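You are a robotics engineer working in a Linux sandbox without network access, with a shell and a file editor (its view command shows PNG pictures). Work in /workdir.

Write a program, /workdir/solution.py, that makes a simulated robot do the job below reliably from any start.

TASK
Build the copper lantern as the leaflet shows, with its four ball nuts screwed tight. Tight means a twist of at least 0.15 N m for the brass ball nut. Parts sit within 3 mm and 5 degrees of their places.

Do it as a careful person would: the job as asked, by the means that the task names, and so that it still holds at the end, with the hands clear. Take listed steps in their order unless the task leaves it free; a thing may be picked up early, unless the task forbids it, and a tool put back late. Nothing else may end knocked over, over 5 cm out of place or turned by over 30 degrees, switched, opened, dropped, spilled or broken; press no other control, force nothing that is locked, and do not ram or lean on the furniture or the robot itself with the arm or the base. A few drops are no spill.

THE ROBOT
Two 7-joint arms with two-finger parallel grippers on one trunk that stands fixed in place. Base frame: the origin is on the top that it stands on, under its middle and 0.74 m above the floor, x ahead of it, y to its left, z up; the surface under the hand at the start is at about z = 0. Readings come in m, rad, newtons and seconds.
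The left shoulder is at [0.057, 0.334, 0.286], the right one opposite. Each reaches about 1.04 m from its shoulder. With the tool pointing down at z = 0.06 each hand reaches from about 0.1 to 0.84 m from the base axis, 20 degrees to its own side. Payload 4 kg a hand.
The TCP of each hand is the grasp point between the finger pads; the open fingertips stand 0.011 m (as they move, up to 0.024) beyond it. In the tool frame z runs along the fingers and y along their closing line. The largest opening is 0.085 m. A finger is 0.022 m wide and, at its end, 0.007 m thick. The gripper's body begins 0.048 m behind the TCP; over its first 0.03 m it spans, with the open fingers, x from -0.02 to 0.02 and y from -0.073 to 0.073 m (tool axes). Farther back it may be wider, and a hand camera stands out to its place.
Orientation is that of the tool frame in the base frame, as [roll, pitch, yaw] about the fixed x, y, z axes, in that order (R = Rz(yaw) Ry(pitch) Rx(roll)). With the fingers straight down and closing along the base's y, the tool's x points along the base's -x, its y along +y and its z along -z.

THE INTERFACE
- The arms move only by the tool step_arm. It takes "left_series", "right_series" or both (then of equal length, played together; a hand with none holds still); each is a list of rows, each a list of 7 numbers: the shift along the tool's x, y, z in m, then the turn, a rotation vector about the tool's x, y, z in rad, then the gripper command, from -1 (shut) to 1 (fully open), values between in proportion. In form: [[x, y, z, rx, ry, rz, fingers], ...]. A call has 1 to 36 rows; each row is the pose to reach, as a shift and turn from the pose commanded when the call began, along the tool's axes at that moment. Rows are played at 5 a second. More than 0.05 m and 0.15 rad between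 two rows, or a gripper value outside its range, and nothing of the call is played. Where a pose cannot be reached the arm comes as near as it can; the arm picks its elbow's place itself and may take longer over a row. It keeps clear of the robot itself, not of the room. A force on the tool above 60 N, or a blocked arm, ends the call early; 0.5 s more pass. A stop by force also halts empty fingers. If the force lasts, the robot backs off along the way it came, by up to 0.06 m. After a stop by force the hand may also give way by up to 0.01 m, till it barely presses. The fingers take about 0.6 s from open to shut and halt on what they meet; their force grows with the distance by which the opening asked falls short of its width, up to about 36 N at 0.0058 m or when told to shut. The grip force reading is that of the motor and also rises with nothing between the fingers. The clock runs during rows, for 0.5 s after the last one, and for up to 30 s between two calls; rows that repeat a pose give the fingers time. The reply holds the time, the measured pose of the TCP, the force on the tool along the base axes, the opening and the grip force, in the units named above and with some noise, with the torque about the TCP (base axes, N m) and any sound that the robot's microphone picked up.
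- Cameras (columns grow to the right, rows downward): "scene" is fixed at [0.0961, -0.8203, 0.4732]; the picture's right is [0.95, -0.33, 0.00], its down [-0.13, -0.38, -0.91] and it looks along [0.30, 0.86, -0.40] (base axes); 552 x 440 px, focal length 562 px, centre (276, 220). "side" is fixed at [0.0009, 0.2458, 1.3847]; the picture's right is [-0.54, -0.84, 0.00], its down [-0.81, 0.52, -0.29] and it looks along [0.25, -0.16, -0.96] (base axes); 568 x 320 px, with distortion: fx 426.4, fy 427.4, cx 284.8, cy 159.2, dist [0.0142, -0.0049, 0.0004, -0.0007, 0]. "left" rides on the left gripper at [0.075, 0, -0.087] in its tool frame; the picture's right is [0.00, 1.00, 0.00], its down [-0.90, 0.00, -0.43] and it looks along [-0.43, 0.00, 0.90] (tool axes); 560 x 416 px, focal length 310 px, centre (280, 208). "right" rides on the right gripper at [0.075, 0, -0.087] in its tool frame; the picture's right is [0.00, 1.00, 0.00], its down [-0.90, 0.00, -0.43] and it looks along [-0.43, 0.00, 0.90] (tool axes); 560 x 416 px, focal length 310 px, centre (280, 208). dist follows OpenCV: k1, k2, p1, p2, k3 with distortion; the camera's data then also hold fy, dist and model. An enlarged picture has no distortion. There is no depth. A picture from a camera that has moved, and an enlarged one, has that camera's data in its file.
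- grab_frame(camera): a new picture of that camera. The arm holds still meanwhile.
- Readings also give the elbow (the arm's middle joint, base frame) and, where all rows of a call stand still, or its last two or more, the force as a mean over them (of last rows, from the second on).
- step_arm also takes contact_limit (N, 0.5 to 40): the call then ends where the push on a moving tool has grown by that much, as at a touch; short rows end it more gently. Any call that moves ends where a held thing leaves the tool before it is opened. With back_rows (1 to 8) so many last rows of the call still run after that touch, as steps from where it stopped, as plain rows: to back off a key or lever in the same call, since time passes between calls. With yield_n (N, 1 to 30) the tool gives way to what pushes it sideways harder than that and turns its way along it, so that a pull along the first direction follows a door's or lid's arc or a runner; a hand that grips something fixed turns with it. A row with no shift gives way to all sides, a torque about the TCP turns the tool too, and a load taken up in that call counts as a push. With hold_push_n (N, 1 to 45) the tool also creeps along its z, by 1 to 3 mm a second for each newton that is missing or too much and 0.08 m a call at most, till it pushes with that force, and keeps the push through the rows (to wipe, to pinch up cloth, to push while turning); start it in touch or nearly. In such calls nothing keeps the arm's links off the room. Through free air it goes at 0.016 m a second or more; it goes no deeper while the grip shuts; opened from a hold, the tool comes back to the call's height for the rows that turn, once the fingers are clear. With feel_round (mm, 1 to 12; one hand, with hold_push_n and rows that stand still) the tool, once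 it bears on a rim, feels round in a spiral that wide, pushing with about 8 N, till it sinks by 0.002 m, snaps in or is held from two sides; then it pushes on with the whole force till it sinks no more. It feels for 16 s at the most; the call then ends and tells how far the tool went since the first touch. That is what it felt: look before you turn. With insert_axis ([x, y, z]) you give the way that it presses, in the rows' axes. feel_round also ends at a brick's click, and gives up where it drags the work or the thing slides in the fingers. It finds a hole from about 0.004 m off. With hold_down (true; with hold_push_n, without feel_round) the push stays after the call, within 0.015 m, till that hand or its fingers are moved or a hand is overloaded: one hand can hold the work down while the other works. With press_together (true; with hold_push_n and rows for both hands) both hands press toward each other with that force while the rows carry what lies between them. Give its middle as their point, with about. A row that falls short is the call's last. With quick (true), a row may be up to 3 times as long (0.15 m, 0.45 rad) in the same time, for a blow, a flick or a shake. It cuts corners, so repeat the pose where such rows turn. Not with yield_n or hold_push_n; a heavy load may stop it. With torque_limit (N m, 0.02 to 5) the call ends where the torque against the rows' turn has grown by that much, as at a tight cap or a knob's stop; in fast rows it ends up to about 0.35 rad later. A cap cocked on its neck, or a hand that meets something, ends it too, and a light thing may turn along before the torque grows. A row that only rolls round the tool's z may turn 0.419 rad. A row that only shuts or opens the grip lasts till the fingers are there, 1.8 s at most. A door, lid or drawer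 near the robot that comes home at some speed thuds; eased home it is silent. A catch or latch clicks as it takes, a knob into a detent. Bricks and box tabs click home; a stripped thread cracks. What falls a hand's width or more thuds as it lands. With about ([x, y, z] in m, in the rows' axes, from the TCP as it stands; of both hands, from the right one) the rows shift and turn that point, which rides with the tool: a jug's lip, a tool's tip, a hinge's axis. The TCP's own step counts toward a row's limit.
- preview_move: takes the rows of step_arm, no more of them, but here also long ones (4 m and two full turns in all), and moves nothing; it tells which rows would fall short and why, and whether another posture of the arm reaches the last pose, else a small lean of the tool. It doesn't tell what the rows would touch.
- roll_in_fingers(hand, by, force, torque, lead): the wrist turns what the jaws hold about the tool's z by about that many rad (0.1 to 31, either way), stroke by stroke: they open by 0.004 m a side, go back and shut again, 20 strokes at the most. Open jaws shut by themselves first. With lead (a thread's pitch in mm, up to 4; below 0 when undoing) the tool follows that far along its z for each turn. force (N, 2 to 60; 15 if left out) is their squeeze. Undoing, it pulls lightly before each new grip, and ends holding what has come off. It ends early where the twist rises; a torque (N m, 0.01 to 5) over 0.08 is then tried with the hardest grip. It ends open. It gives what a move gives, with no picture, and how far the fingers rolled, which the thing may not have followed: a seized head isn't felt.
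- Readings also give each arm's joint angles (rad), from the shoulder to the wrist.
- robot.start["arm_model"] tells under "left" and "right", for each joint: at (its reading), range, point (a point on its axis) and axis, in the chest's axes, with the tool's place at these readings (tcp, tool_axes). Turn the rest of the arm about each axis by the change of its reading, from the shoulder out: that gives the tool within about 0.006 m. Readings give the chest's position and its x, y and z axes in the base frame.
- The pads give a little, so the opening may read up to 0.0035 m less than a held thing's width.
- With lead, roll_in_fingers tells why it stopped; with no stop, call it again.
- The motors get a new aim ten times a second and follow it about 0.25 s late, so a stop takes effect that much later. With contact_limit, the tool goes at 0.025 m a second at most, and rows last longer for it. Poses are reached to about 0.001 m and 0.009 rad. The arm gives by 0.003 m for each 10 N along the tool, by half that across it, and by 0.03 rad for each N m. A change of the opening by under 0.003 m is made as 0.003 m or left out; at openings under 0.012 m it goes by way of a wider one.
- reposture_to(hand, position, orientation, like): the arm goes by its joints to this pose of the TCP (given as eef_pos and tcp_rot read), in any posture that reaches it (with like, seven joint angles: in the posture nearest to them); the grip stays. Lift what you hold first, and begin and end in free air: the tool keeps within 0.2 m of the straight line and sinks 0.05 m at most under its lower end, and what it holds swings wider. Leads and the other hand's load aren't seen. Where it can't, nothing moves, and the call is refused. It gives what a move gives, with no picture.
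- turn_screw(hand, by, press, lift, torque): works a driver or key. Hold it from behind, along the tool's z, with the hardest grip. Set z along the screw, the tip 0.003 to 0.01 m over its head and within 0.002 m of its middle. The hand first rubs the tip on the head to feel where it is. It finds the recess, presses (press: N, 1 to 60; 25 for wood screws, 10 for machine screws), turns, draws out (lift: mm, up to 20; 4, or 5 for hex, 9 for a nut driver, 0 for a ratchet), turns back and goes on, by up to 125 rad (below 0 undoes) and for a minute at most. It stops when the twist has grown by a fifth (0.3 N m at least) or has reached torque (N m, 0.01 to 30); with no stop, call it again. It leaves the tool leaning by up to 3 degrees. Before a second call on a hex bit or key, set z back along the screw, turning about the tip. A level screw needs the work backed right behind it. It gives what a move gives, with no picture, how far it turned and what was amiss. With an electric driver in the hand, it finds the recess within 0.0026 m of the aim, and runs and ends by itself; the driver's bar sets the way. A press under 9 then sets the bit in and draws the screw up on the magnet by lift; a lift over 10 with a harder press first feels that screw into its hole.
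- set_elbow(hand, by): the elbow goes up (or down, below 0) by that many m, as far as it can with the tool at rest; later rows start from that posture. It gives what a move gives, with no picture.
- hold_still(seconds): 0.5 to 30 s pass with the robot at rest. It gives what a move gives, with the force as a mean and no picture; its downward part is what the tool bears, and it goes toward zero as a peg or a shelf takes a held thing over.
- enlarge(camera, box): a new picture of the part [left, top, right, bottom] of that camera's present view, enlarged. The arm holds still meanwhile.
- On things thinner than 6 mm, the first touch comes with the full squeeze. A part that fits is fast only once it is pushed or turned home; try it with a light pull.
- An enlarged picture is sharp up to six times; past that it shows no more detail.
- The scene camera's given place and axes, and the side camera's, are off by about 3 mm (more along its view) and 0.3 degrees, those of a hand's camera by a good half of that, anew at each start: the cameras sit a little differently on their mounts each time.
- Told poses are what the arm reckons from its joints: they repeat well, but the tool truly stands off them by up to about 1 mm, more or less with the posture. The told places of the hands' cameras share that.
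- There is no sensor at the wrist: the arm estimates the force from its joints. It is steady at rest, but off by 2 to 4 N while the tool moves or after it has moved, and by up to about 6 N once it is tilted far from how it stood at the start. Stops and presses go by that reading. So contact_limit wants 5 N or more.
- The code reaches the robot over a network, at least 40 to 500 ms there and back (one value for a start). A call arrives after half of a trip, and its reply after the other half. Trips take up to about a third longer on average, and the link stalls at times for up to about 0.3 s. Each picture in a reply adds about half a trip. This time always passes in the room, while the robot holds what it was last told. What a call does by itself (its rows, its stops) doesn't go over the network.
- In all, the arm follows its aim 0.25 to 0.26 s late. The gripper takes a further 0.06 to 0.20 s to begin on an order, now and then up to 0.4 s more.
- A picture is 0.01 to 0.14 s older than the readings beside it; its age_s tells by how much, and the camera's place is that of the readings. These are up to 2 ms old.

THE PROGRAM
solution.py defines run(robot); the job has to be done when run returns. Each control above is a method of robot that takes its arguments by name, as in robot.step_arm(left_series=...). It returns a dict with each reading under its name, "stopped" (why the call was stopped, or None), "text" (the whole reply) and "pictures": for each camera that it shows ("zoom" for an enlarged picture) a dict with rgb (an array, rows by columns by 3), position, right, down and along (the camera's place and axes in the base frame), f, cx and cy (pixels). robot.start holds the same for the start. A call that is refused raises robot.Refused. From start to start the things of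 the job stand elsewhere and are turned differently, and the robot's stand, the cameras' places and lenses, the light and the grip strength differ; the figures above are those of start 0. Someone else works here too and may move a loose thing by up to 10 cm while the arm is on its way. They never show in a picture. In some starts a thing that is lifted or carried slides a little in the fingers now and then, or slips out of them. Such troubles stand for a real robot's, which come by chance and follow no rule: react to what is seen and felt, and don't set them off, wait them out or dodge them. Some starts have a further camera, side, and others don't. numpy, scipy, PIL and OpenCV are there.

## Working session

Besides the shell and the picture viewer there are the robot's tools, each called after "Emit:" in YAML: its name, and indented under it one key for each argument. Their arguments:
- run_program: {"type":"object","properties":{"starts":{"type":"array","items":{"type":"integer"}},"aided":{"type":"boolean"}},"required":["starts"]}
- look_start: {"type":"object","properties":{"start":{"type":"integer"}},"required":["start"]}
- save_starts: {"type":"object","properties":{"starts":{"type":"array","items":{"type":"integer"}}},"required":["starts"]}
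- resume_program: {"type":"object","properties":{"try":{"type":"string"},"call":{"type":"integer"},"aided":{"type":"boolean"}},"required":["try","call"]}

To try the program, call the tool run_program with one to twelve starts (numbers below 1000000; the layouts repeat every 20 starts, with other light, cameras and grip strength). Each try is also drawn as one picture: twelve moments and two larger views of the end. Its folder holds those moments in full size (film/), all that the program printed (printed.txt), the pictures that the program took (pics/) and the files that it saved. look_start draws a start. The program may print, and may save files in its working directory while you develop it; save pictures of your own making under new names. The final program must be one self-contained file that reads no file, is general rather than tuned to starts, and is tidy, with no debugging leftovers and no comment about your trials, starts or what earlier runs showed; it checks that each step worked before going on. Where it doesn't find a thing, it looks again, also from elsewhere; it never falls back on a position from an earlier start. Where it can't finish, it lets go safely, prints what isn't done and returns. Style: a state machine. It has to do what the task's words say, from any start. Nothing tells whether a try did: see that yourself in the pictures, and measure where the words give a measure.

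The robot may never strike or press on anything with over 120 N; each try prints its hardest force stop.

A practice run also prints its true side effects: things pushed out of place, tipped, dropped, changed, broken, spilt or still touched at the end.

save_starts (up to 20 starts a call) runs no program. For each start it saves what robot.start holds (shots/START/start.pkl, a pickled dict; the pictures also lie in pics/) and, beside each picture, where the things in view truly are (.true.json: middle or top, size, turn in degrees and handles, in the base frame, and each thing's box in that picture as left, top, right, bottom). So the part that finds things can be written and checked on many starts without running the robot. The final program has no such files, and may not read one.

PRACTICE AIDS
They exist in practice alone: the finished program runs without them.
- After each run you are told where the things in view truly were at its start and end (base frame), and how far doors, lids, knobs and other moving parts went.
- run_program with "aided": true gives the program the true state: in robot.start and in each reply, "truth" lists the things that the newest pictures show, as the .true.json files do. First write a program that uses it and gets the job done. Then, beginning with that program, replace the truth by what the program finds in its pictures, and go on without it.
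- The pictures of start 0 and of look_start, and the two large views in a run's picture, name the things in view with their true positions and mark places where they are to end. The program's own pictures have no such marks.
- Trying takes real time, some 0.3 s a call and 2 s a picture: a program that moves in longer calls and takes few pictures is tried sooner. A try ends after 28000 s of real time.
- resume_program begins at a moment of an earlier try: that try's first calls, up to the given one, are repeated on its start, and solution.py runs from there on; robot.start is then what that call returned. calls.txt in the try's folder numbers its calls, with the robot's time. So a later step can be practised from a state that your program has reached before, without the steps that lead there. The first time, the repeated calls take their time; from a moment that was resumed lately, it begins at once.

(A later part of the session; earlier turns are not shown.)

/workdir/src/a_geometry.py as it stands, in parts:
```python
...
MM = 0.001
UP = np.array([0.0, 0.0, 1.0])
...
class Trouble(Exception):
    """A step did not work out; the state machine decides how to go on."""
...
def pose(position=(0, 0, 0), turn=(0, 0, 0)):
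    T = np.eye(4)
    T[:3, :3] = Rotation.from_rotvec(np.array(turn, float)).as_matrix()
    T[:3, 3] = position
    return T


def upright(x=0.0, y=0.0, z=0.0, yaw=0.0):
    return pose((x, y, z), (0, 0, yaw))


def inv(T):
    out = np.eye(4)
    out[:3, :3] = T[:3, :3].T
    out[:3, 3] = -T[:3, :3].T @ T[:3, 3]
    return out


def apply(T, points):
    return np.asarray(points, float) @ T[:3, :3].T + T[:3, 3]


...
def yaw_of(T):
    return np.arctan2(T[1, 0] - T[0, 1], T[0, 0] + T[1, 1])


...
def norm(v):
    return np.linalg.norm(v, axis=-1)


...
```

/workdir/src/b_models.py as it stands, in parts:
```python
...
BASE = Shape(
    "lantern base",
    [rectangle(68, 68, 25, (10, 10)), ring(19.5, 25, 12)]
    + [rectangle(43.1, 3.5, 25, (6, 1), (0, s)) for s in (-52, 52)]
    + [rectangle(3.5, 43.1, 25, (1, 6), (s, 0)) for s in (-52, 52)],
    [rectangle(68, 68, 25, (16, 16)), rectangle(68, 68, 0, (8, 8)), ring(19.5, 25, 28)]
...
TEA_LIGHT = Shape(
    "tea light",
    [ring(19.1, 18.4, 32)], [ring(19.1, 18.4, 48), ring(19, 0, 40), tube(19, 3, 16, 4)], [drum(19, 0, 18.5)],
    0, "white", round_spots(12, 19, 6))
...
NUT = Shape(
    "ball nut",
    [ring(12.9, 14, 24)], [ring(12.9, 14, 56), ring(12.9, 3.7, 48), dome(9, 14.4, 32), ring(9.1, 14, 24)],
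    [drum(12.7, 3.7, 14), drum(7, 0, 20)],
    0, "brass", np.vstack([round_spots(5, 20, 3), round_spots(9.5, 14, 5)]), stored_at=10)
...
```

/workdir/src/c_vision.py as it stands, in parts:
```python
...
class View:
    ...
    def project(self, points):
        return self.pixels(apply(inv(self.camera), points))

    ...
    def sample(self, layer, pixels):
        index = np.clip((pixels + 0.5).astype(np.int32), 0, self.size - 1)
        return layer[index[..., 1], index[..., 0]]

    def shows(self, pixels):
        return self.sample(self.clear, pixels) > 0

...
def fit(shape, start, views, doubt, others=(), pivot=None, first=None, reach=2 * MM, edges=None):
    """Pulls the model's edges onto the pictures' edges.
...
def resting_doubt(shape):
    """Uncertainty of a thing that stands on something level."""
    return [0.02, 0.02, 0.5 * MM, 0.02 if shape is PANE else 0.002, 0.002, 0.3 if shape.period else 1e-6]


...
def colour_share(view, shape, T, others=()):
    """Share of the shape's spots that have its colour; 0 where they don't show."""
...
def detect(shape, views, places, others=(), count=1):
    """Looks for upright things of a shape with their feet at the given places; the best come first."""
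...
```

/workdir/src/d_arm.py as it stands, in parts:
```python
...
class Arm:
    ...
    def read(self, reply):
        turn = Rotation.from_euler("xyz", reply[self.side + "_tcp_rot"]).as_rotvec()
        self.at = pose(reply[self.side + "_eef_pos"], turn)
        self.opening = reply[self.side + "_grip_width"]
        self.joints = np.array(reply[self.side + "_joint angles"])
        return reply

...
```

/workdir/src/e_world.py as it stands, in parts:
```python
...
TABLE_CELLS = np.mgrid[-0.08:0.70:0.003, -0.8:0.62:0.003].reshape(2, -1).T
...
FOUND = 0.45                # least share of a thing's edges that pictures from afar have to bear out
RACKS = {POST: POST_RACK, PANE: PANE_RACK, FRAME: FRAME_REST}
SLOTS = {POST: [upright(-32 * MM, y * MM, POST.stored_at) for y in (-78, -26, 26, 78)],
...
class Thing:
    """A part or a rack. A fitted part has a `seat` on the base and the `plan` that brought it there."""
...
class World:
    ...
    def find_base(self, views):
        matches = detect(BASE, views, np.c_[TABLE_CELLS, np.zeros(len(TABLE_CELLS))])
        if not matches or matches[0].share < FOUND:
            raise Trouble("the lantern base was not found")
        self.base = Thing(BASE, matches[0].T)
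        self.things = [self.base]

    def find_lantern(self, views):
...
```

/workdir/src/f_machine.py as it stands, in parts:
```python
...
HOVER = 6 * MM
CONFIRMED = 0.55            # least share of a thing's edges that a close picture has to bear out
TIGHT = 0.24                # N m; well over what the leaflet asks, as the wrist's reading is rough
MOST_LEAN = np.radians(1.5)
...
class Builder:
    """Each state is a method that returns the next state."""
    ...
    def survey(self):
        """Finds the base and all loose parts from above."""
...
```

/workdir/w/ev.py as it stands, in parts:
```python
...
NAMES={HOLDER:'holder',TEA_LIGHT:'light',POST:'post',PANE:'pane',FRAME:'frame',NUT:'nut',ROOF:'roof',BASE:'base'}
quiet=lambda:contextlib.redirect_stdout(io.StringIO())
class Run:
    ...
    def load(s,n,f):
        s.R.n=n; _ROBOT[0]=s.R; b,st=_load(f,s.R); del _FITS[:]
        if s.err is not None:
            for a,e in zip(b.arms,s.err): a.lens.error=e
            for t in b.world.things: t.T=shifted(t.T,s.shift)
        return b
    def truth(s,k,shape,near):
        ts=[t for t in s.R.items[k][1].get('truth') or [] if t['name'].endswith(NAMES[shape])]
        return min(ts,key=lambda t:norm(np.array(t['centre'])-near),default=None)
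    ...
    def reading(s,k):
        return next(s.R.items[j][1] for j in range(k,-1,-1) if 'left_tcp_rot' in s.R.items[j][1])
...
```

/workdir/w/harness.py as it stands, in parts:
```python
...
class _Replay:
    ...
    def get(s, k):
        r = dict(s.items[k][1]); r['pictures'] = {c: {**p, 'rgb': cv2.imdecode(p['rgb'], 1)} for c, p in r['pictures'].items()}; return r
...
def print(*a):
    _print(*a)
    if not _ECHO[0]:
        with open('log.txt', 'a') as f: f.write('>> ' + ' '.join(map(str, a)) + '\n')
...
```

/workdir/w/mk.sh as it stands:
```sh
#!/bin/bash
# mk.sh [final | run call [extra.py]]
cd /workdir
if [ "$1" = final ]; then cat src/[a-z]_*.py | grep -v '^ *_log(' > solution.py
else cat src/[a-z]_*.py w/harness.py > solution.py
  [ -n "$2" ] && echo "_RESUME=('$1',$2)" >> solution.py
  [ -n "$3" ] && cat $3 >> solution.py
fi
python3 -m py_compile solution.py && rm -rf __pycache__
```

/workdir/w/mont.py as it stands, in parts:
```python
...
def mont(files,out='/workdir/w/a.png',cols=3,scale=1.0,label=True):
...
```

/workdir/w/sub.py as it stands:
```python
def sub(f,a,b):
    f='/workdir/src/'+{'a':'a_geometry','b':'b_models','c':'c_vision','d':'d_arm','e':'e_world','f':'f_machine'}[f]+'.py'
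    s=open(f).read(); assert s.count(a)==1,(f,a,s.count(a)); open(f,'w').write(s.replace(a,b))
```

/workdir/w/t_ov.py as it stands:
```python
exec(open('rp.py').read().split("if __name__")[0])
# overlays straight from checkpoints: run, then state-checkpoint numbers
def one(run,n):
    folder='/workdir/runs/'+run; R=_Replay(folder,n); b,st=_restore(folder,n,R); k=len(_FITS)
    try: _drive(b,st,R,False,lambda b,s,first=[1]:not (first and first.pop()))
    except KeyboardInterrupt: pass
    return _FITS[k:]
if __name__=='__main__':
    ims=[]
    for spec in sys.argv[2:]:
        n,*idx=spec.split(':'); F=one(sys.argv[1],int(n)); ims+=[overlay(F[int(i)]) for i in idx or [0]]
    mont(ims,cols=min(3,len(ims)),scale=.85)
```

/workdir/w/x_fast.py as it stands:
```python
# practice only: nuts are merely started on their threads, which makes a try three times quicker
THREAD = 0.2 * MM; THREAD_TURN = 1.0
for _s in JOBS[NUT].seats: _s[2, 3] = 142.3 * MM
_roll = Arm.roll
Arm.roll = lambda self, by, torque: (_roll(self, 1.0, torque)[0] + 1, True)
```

```bash
cd /workdir/w; python3 lg.py 017_start22 318 346 | cut -c1-220; python3 lg.py 017_start23 280 345 | cut -c1-220;  python3 lg.py 017_start23 425 462 | cut -c1-320
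```

```text
#319 t=676 GRASP
 #320 l pane 0.91/115 [0.2 0.4 -0.1] [-3 -0 -14]
#321 t=678 CARRY
#323 t=686 ALIGN
 #324 fit pane 0.89/42 [0.1 -0. -0.1] [0 -0 0]  TRUE pane(326,59,230 y90 t0)
 #324 l pane 0.94/42 [0.2 0. -4.7] [-0 14 0]
 #324 fit pane 0.91/76 [0.0 0.0 -0.0] [-1 0 -1]
 #325 l lantern 0.72/503 [1.0 0.7 0.2] [-2 0 -2]
 #328 l lantern 0.76/345 [-0.1 -0.1 0.5] [1 1 -1]  TRUE pane(327,60,86 y90 t0)
#329 t=697 INSERT
 #330 row 19 (left hand): touch
 touched True at 0.6 mm
 #331 l lantern 0.73/335 [0.1 -0.0 0.3] [2 0 -0]  TRUE pane(327,60,69 y90 t0)
#331 t=701 RELEASE
#334 t=707 CHECK
 #335 l lantern 0.69/617 [-0.0 0.0 0.2] [0 1 3]  TRUE pane(330,60,69 y89 t3)
 #336 l pane 0.96/92 [-0.6 -0.2 -0.4] [55 -3 2]
 #336 l pane 0.88/101 [-9.7 3.8 9.0] [20 -74 4]
 off [2.8 -0.4 0.4] 3.215884924628151
 #336 l pane 0.93/93 [-0.5 -0.3 -0.6] [56 -3 3]
 #336 l pane 0.93/102 [-0.6 0.4 -0.8] [-7 -4 -3]
 #336 l pane 0.86/116 [-0.1 -0.0 -0.6] [-3 1 0]
 #336 l pane 0.84/82 [-0.5 0.9 -0.4] [-6 -11 7]
>> CHECK: the pane sits 3 mm off its place
#336 t=707 REGRIP
#340 t=718 RELEASE
#343 t=723 CHECK
 #344 l lantern 0.69/620 [-0.1 -0.2 0.1] [0 1 -0]
 #345 l pane 0.92/85 [-0.5 0.1 -0.6] [2 -3 5]
 #345 l pane 1.00/72 [-9.1 -0.1 5.2] [3 -94 0]
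 off [0.2 -0.3 0.6] 0.2465762729471449
 #345 l pane 0.93/88 [-0.4 0.6 -0.6] [-4 -3 0]
 #345 l pane 0.97/100 [-0.5 0.2 -0.5] [-3 -2 -4]
 #345 l pane 0.85/116 [-0.3 -0.0 -0.6] [-1 -0 -0]
 #345 l pane 0.97/86 [-0.4 0.5 -0.5] [-2 -10 2]
#345 t=723 CHOOSE
 #346 preview_move: left hand would fall short: row 16, 17, 18, 19, 20, 21, 22 (row 16: joint 6, 7 at its end (1 is at the shoulder); short by 0.009 m and 1.187 rad; another posture of the arm reaches the last pose)
 #280 fit pane 0.94/42 [-0.0 -0.0 -0.3] [0 0 -0]  TRUE pane(259,-274,230 y-1 t0)
 #280 l pane 0.94/42 [-0.8 -0.0 -5.3] [0 0 -0]
 #280 fit pane 0.96/72 [-0. 0.3 -0.0] [-2 -0 1]
 #281 l lantern 0.87/552 [0.2 0.5 -0.4] [0 -3 -1]
 #287 l lantern 0.83/343 [-0.3 0.1 0.1] [-0 -3 0]  TRUE pane(262,-274,86 y-1 t0)
#290 t=623 INSERT
 #291 row 20 (right hand): touch
 touched True at 0.4 mm
 #292 l lantern 0.81/286 [-0.2 -0.2 0.1] [0 -4 -0]  TRUE pane(261,-274,69 y-1 t0)
#292 t=628 RELEASE
#295 t=634 CHECK
 #296 l lantern 0.85/659 [0.5 0.0 -0.3] [-0 -2 -0]  TRUE pane(261,-272,69 y-1 t2)
 #297 l pane 0.98/88 [-0.1 0.2 -0.] [-39 -1 6]
 #297 l pane 0.98/81 [-3.6 -6.4 8.7] [19 -34 -2]
 off [0.0 1.9 -0.0] 2.3186589030586
 #297 l pane 0.94/91 [0.4 -0.0 -0.1] [1 -1 2]
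 #297 l pane 0.97/88 [-0.1 0.4 -0.1] [-41 -2 6]
 #297 l pane 0.90/116 [0.1 0.0 0.0] [1 -1 0]
>> CHECK: the pane sits 2 mm off its place
#297 t=634 REGRIP
#301 t=645 RELEASE
#304 t=651 CHECK
 #305 l lantern 0.87/660 [0.1 -0.0 -0.4] [-0 -2 -0]
 #306 l pane 1.00/79 [-0.2 -0.0 -0.0] [0 -2 0]
 #306 l pane 1.00/72 [-5.4 -0.1 9.8] [1 -47 0]
 off [-0.1 0.0 0.1] 0.11562171469640238
 #306 l pane 0.99/94 [0.3 0.0 -0.0] [1 -2 3]
 #306 l pane 1.00/79 [-0.2 -0.0 -0.1] [0 -2 1]
 #306 l pane 0.92/116 [0.0 0.3 -0.0] [0 -1 0]
#306 t=651 CHOOSE
#307 t=651 APPROACH pane right cost 1.0 lean -10 [247.4 -352.2 6.2]
 #309 l pane 0.96/120 [-0.2 1.7 0.2] [-5 0 -5]
#312 t=664 GRASP
 #313 l pane 0.97/104 [0.1 -0.4 -0.3] [1 -0 5]
#314 t=666 CARRY
#316 t=674 ALIGN
 #317 fit pane 1.00/42 [0.1 -0. 0.] [0 1 -0]  TRUE pane(211,-221,230 y89 t0)
 #317 l pane 1.00/42 [-0.7 -0.0 -4.9] [0 1 -0]
 #317 fit pane 0.99/72 [0.0 0.2 -0.0] [-2 0 0]
 #318 l lantern 0.88/522 [-0.0 0.1 -0.2] [-0 -0 -3]
 #324 l lantern 0.83/331 [-0.3 0.2 -0.1] [0 -2 -1]  TRUE pane(210,-221,86 y89 t0)
#327 t=693 INSERT
 #328 row 19 (right hand): touch
 touched True at 0.2 mm
 #329 l lantern 0.80/262 [0.0 0.0 -0.3] [-0 -2 -1]  TRUE pane(210,-221,69 y89 t0)
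#329 t=697 RELEASE
#332 t=703 CHECK
 #333 l lantern 0.84/621 [0.4 -0.4 -0.3] [1 -0 5]  TRUE pane(208,-221,69 y89 t2)
 #334 l pane 0.91/88 [0.1 -1.3 -0.2] [-25 -2 6]
 #334 l pane 0.98/77 [-7.6 -3.7 11.7] [-1 -67 4]
 off [-2.8 0.3 0.1] 1.501781716359635
 #334 l pane 0.96/116 [-0.0 0.4 -0.1] [-0 -2 0]
 #334 l pane 0.80/88 [0.1 0.2 -0.0] [-40 -1 4]
 #334 l pane 0.96/97 [-0.4 -0.4 0.0] [2 -6 2]
 #334 l pane 0.99/94 [-0.1 0.2 -0.3] [-5 -2 0]
>> CHECK: the pane sits 3 mm off its place
#334 t=703 REGRIP
#338 t=714 RELEASE
#341 t=720 CHECK
 #342 l lantern 0.85/628 [-0.2 0.0 -0.1] [1 -0 -0]
 #343 l pane 0.91/66 [0.1 0.1 0.1] [-0 0 -4]
 #343 l pane 0.73/63 [-9.5 0.1 24.3] [1 52 0]
 off [0.1 0.0 -0.1] 0.017223271839212604
 #343 l pane 0.95/116 [-0.1 0.3 -0.0] [-0 -3 -1]
 #343 l pane 0.98/65 [0.1 -0.0 0.1] [2 0 -4]
 #343 l pane 0.96/97 [-0.4 -0.2 0.0] [1 -7 2]
 #343 l pane 0.96/94 [-0.1 0.3 -0.5] [-6 -2 0]
#343 t=720 CHOOSE
#345 t=725 APPROACH top frame left cost 0.9 lean 0 [408.8 -3.1 11.9]
 #425 l ball nut 0.94/145 [-0.4 -0.8 0.4] [-3 0 0]
 #425 l ball nut 0.93/145 [-0.5 -0.8 5.5] [-8 -0 0]
 off [-0.2 0.9 -0.4] 0.20985016112743826
#425 t=891 CHOOSE
#429 t=905 APPROACH ball nut left cost 7.4 lean -20 staging [96.3 -252.1 -0.1]
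 #432 l ball nut 0.95/149 [-1.3 1.1 0.8] [-0 0 0]
>> APPROACH: left arm: the arm fell short
#434 t=916 RECOVER
#435 t=918 SURVEY
 #458 fit lantern 0.84/1171 [1.6 0.6 -0.1] [0 -0 -4]
 #458 fit lantern 0.84/1171 [0.0 0.0 0.] [0 -0 0]
 #458 fit lantern 0.68/1164 [0.0 0.0 0.0] [0 -0 1]
 #458 fit lantern 0.56/1203 [-0.0 0.0 0.0] [0 -0 0]
 #458 fit lantern 0.71/1208 [0.0 0.0 -0.0] [0 -0 -0]
#458 t=964 CHOOSE
 #460 preview_move: left hand would fall short: row 12 (row 12: the arm would meet the other arm; short by 0.009 m and 0.0 rad; another posture of the arm reaches the last pose)
#461 t=980 APPROACH ball nut right cost 8.8 lean -30 staging [96.5 -253.4 0.0]
```

```bash
cd /workdir/w; sed -n 1,12p ../runs/017_start10/log.txt | cut -c1-200; cat > /tmp/q.py <<'EOF'
exec(open('ev.py').read())
R=_Replay('/workdir/runs/017_start10',0); _ROBOT[0]=R; b=Builder(R); V=[]
def fb(v): V.extend(v); raise KeyboardInterrupt
b.world.find_base=fb
try: b.survey()
except KeyboardInterrupt: pass
for m in detect(BASE,V,np.c_[TABLE_CELLS,np.zeros(len(TABLE_CELLS))]): print(m.T[:3,3]*1e3,np.degrees(yaw_of(m.T)),m.share,m.count)
T=upright(.275,-.012,0,np.radians(167))
for v in V:
    sp=v.project(apply(T,BASE.spots)); print(colour_share(v,BASE,T),v.shows(sp).mean(),np.median(v.sample(v.tints,sp),0), fit(BASE,T,[v],resting_doubt(BASE),reach=.003).share)
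print([np.median(a.lens.table_colours,0) for a in b.arms])
mont([v.rgb for v in V],cols=3,scale=.8)
r=Run('017_start23')
for k in range(426,436):
    name,x=r.R.items[k]; print(k,name,x.get('stopped'),x.get('left_eef_pos'),x.get('left_joint angles'),x.get('left_elbow'),[l for l in x['text'].split('\n') if not l.startswith(('left_','right_','chest','clock'))])
EOF
python3 /tmp/q.py | grep -v "  #"
```

```text
#0 t=0 SURVEY
>> SURVEY: the lantern base was not found
#25 t=48 RECOVER
#25 t=48 SURVEY
  #53 locate lantern base 0.95/466 d [-0.32  3.13 -1.48] [-1.97 -4.81 -0.26]
  #53 locate lantern base 0.94/451 d [ 1.05  0.45 -1.25] [-2.14 -5.66 -1.49]
  #53 locate lantern base 0.99/451 d [-1.7  -1.54 -1.45] [-0.14 -6.13 -2.38]
  #53 locate lantern base 0.99/466 d [-3.37  1.18 -1.41] [-2.12 -5.34 -0.81]
  #53 locate lantern base 0.95/466 d [-0.04 -0.01 -0.11] [0.45 0.45 0.98]
  #53 locate lantern base 0.93/452 d [-0.    0.12 -0.08] [-0.29 -0.59  0.31]
  #53 locate lantern base 0.99/451 d [-0.09 -0.16 -0.09] [ 0.6  -0.93 -1.15]
  #53 locate lantern base 0.99/466 d [ 0.14  0.07 -0.02] [-0.77  0.74  0.46]
[276.12 -13.27  -0.18] 77.2633557152045 0.4033497 980
[281.45   8.65   0.1 ] 75.98437365352238 0.26742366 995
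[296.73 -14.23  -0.01] 79.86926879478652 0.23389378 985
[427.81 207.07  -0.07] 1.3819645679288193 0.21194348 1239
0.0 0.0 [-0.01 -0.   -0.01] 0.0
0.0 0.0 [ 0.11 -0.05  0.06] 0.0
1.0 0.5 [ 0.33 -0.04 -0.2 ] 0.88762563
1.0 1.0 [ 0.32 -0.03 -0.1 ] 0.9458645
0.0 0.0 [0.   0.01 0.13] 0.0
0.0 0.0 [ 0.12 -0.06  0.14] 0.0
0.0 0.0 [ 0.21 -0.14  0.01] 0.0
1.0 0.8 [ 0.36 -0.06  0.03] 0.93064517
0.9 1.0 [ 0.36 -0.06  0.01] 0.8627416
[array([-0.09, -0.14,  4.89], dtype=float32), array([-0.11, -0.14,  4.89], dtype=float32)]
426 step_arm None [0.3304, 0.5508, 0.3802] [-0.372, 0.079, 0.347, 1.546, -0.023, 1.522, 2.086] [0.0901, 0.3478, 0.705] ["right joints allow a turn about the tool's z of: [5.061, -2.094]"]
427 reposture_to None [0.3304, 0.5508, 0.3802] [-0.372, 0.079, 0.347, 1.546, -0.023, 1.522, 2.086] [0.0901, 0.3478, 0.705] []
428 hold_still None [0.3304, 0.5508, 0.3802] [-0.372, 0.079, 0.347, 1.546, -0.023, 1.522, 2.086] [0.0901, 0.3478, 0.705] []
429 preview_move None None None None ['every row is in reach']
430 step_arm None [0.0999, -0.2459, 0.2013] [1.632, 0.527, 0.319, 1.59, -0.454, 0.782, -2.409] [0.053, 0.117, 0.649] ["left joints allow a turn about the tool's z of: [1.047, -0.698]"]
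431 step_arm None [0.098, -0.2461, 0.2036] [1.646, 0.52, 0.326, 1.593, -0.445, 0.777, -2.421] [0.0499, 0.1189, 0.65] ["left joints allow a turn about the tool's z of: [0.175, 0.0]"]
432 enlarge None None None None ['5.00 times; it has an f, cx and cy of its own']
433 step_arm None [0.0986, -0.2483, 0.2041] [1.644, 0.525, 0.326, 1.583, -0.445, 0.782, -2.423] [0.05, 0.117, 0.649] ["left joints allow a turn about the tool's z of: [0.175, 0.0]"]
434 step_arm None [0.0984, -0.2481, 0.2024] [1.644, 0.527, 0.325, 1.587, -0.445, 0.778, -2.419] [0.05, 0.117, 0.649] ['left hand out of reach, approached as far as the arm can: row 1 (row 1: the arm would meet the other arm; short by 0.004 m and 0.0 rad)', "left joints allow a turn about the tool's z of: [0.175, 0.0]"]
435 step_arm None [0.0986, -0.2478, 0.2136] [1.649, 0.513, 0.333, 1.569, -0.435, 0.808, -2.435] [0.0489, 0.122, 0.6509] ["left joints allow a turn about the tool's z of: [0.873, -0.524]"]
```

View /workdir/w/a.png

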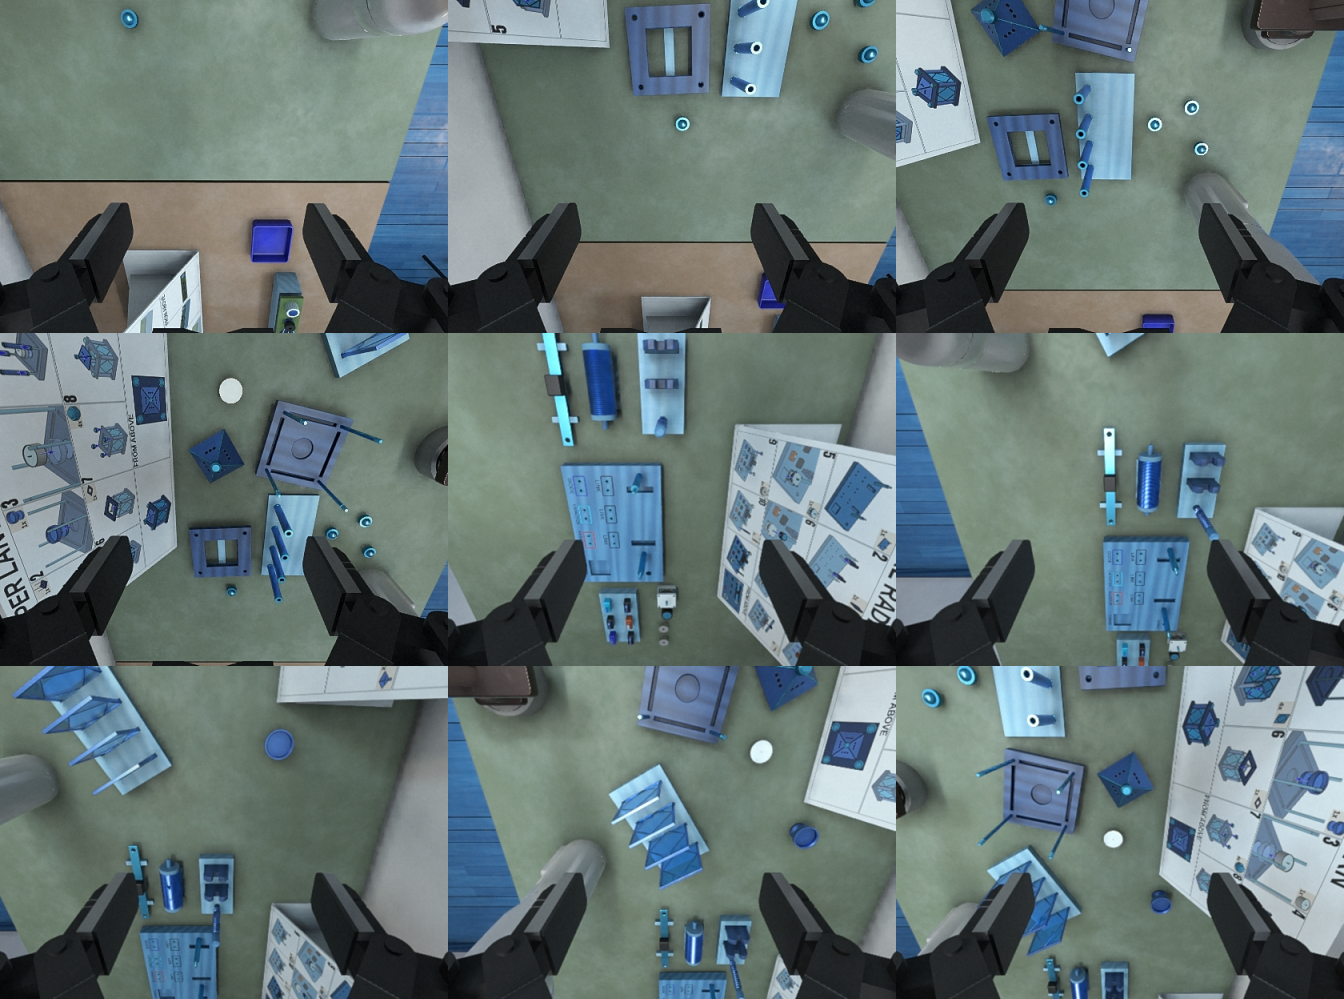

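```bash
cd /workdir/w; python3 - <<'EOF'
from sub import sub
sub('e','''        matches = detect(BASE, views, np.c_[TABLE_CELLS, np.zeros(len(TABLE_CELLS))])
        if not matches or matches[0].share < FOUND:
            raise Trouble("the lantern base was not found")
        self.base = Thing(BASE, matches[0].T)
        self.things = [self.base]
''','''        """The cameras are not calibrated yet and may disagree, so one view that bears the base out will do."""
        for match in detect(BASE, views, np.c_[TABLE_CELLS, np.zeros(len(TABLE_CELLS))]):
            singles = (fit(BASE, match.T, [view], resting_doubt(BASE), reach=3 * MM) for view in views)
            if any(single.share > CONFIRMED and single.count > 200 for single in singles):
                self.base = Thing(BASE, match.T)
                self.things = [self.base]
                return
        raise Trouble("the lantern base was not found")
''')
sub('f','''CONFIRMED = 0.55            # least share of a thing's edges that a close picture has to bear out
''','')
sub('e','''RACKS = {''','''CONFIRMED = 0.55            # the same for a single, close picture
RACKS = {''')
EOF
./mk.sh; cat > /tmp/q.py <<'EOF'
exec(open('ev.py').read())
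for run in sys.argv[1:]:
  r=Run(run)
  for i,(n,st,f) in enumerate(r.cks[:-3]):
    if st!='CARRY': continue
    b=r.load(n,f); sd=b.plan.arm.side; end=next(c[0] for c in r.cks[i:] if c[1] in('RELEASE','RECOVER','SCREW')); out=[]
    for k in range(n,end+1):
        name,x=r.R.items[k]
        if name=='step_arm': out.append('%.1f/%.0f'%(x[sd+'_grip_width']*1e3,x[sd+'_grasp_force']))
        elif x.get('truth'):
            at=r.reading(k); T=pose(at[sd+'_eef_pos'],Rotation.from_euler('xyz',at[sd+'_tcp_rot']).as_rotvec()); sh=b.plan.job.shape
            want=apply(T@inv(b.plan.grip),UP*{NUT:.0115,TEA_LIGHT:.0095}.get(sh,sh.height/2)); t=r.truth(k,sh,want)
            if t and norm(t['centre']-want)<.03: out.append('[%.0f]'%((t['centre']-want)[2]*1e3))
    print(run[9:],n,NAMES[b.plan.job.shape],sd[0],*out)
EOF
python3 /tmp/q.py 017_start18
```

```text
18 53 holder r 46.8/30 46.8/31 46.8/30 [-0] [-0] 46.8/30 46.8/30 [-0] 46.8/31 46.8/30 [-0]
18 105 light r 38.0/18 38.0/18 38.0/18 [-0] [-0] 38.0/17 38.0/18 38.0/17 38.0/17 [-0] 38.0/18 38.0/18 [1]
18 131 post l 14.8/31 14.8/31 14.8/31 [-0] [-0] 14.8/31 14.8/31 14.8/31 14.8/30 14.8/30 14.8/31 14.8/30 14.8/30 [0]
18 158 post l 15.1/31 15.1/31 15.1/30 [-0] [-0] 15.1/31 15.1/31 15.1/31 15.1/31 15.1/30 15.1/31 [-1]
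18 183 post l 15.1/31 15.1/31 15.1/31 [-1] [-1] 15.1/30 15.1/31 15.1/31 15.1/31 15.1/31 [-0]
18 207 post l 15.1/31 15.1/30 15.1/31 [0] [0] 15.1/31 15.1/31 15.1/30 15.1/31 15.1/31 15.1/31 15.1/30 15.1/31 [0]
18 235 pane r 4.7/29 4.7/29 4.7/28 [0] [0] 4.7/28 4.7/29 4.7/29 4.7/29 4.7/29 4.7/28 [-4] 4.7/29 4.7/28 4.7/28 4.7/29 [-4]
18 265 pane r 4.7/29 4.7/28 4.7/28 [0] [0] 4.7/29 4.7/29 4.7/29 4.7/28 [-0] 4.7/29 4.7/28 4.7/28 4.7/28 [-0]
18 293 pane r 4.7/29 4.7/28 4.7/28 [-5] [-5] 4.7/29 4.7/29 4.7/29 4.7/28 4.7/28 4.7/28 [-5] 4.7/29 4.7/28 [-5]
18 321 pane r 4.7/28 4.7/28 4.7/29 [-16] [-16] 4.7/29 4.7/28 4.7/30 [-15] 4.7/28 4.7/29 [-16]
18 347 frame l 29.9/31 29.9/31 29.9/31 [-0] [-0] 29.9/31 29.9/31 29.9/31 [-0]
18 371 nut r 25.2/31 25.2/31 24.7/31 24.7/30 24.7/31 24.7/31
18 393 nut r 26.0/31 26.0/31 26.0/31 [1] [1] 26.0/31 26.0/31 26.0/31 26.0/31 25.5/31 [2]
18 417 nut r 25.5/30 25.5/30 25.5/31 [0] [0] 25.5/31 25.5/31 25.5/31 25.5/31 25.5/31 [1]
18 442 nut r 25.5/31 25.5/31 25.5/31 [-0] 25.5/30 25.5/31 25.5/31 25.5/31 25.5/31 25.5/31 25.5/31 25.5/31
18 465 nut r 25.5/31 25.5/31 25.5/30 [0] [0] 25.5/30 25.5/31 25.5/31 [1]
18 490 roof l 17.2/31 17.2/31 17.2/31 17.2/31 [-1] [-1] 17.2/30 17.2/31 17.2/31 17.2/31 17.2/32 17.2/31 17.2/31 [-0]
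```

```bash
cd /workdir/w; cat > t_base.py <<'EOF'
exec(open('ev.py').read())
for run in sys.argv[1:]:
    R=_Replay('/workdir/runs/'+run,0); _ROBOT[0]=R; b=Builder(R); V=[]; fb=b.world.find_base
    def grab(v): V.extend(v); raise KeyboardInterrupt
    b.world.find_base=grab
    try: b.survey()
    except KeyboardInterrupt: pass
    out=[]
    with quiet():
        for m in detect(BASE,V,np.c_[TABLE_CELLS,np.zeros(len(TABLE_CELLS))]):
            s=[fit(BASE,m.T,[v],resting_doubt(BASE),reach=.003) for v in V]; out.append('%.2f>%.2f'%(m.share,max([x.share for x in s if x.count>200],default=0)))
    print(run,*out)
EOF
python3 t_base.py 017_start{10..15} > o1.txt & python3 t_base.py 017_start{16..19} 017_start2{2,3} > o2.txt; wait; cat o1.txt o2.txt; ./mk.sh "" "" w/x_fast.py
```

```text
017_start10 0.40>0.95 0.27>0.36 0.23>0.49 0.21>0.23
017_start11 0.68>0.96 0.26>0.36 0.25>0.35 0.21>0.22
017_start12 0.73>0.97 0.23>0.29
017_start13 0.64>0.90 0.22>0.35 0.19>0.25
017_start14 0.74>0.97 0.27>0.36 0.26>0.34
017_start15 0.70>0.92 0.29>0.42 0.26>0.34 0.21>0.25
017_start16 0.57>0.94 0.28>0.35 0.18>0.24
017_start17 0.75>0.95 0.34>0.45 0.18>0.26 0.15>0.33
017_start18 0.77>0.92 0.30>0.37 0.23>0.34 0.21>0.29
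017_start19 0.75>0.91 0.24>0.34 0.19>0.21
017_start22 0.63>0.89 0.23>0.32 0.18>0.21
017_start23 0.65>0.94 0.16>0.17 0.12>0.15
```

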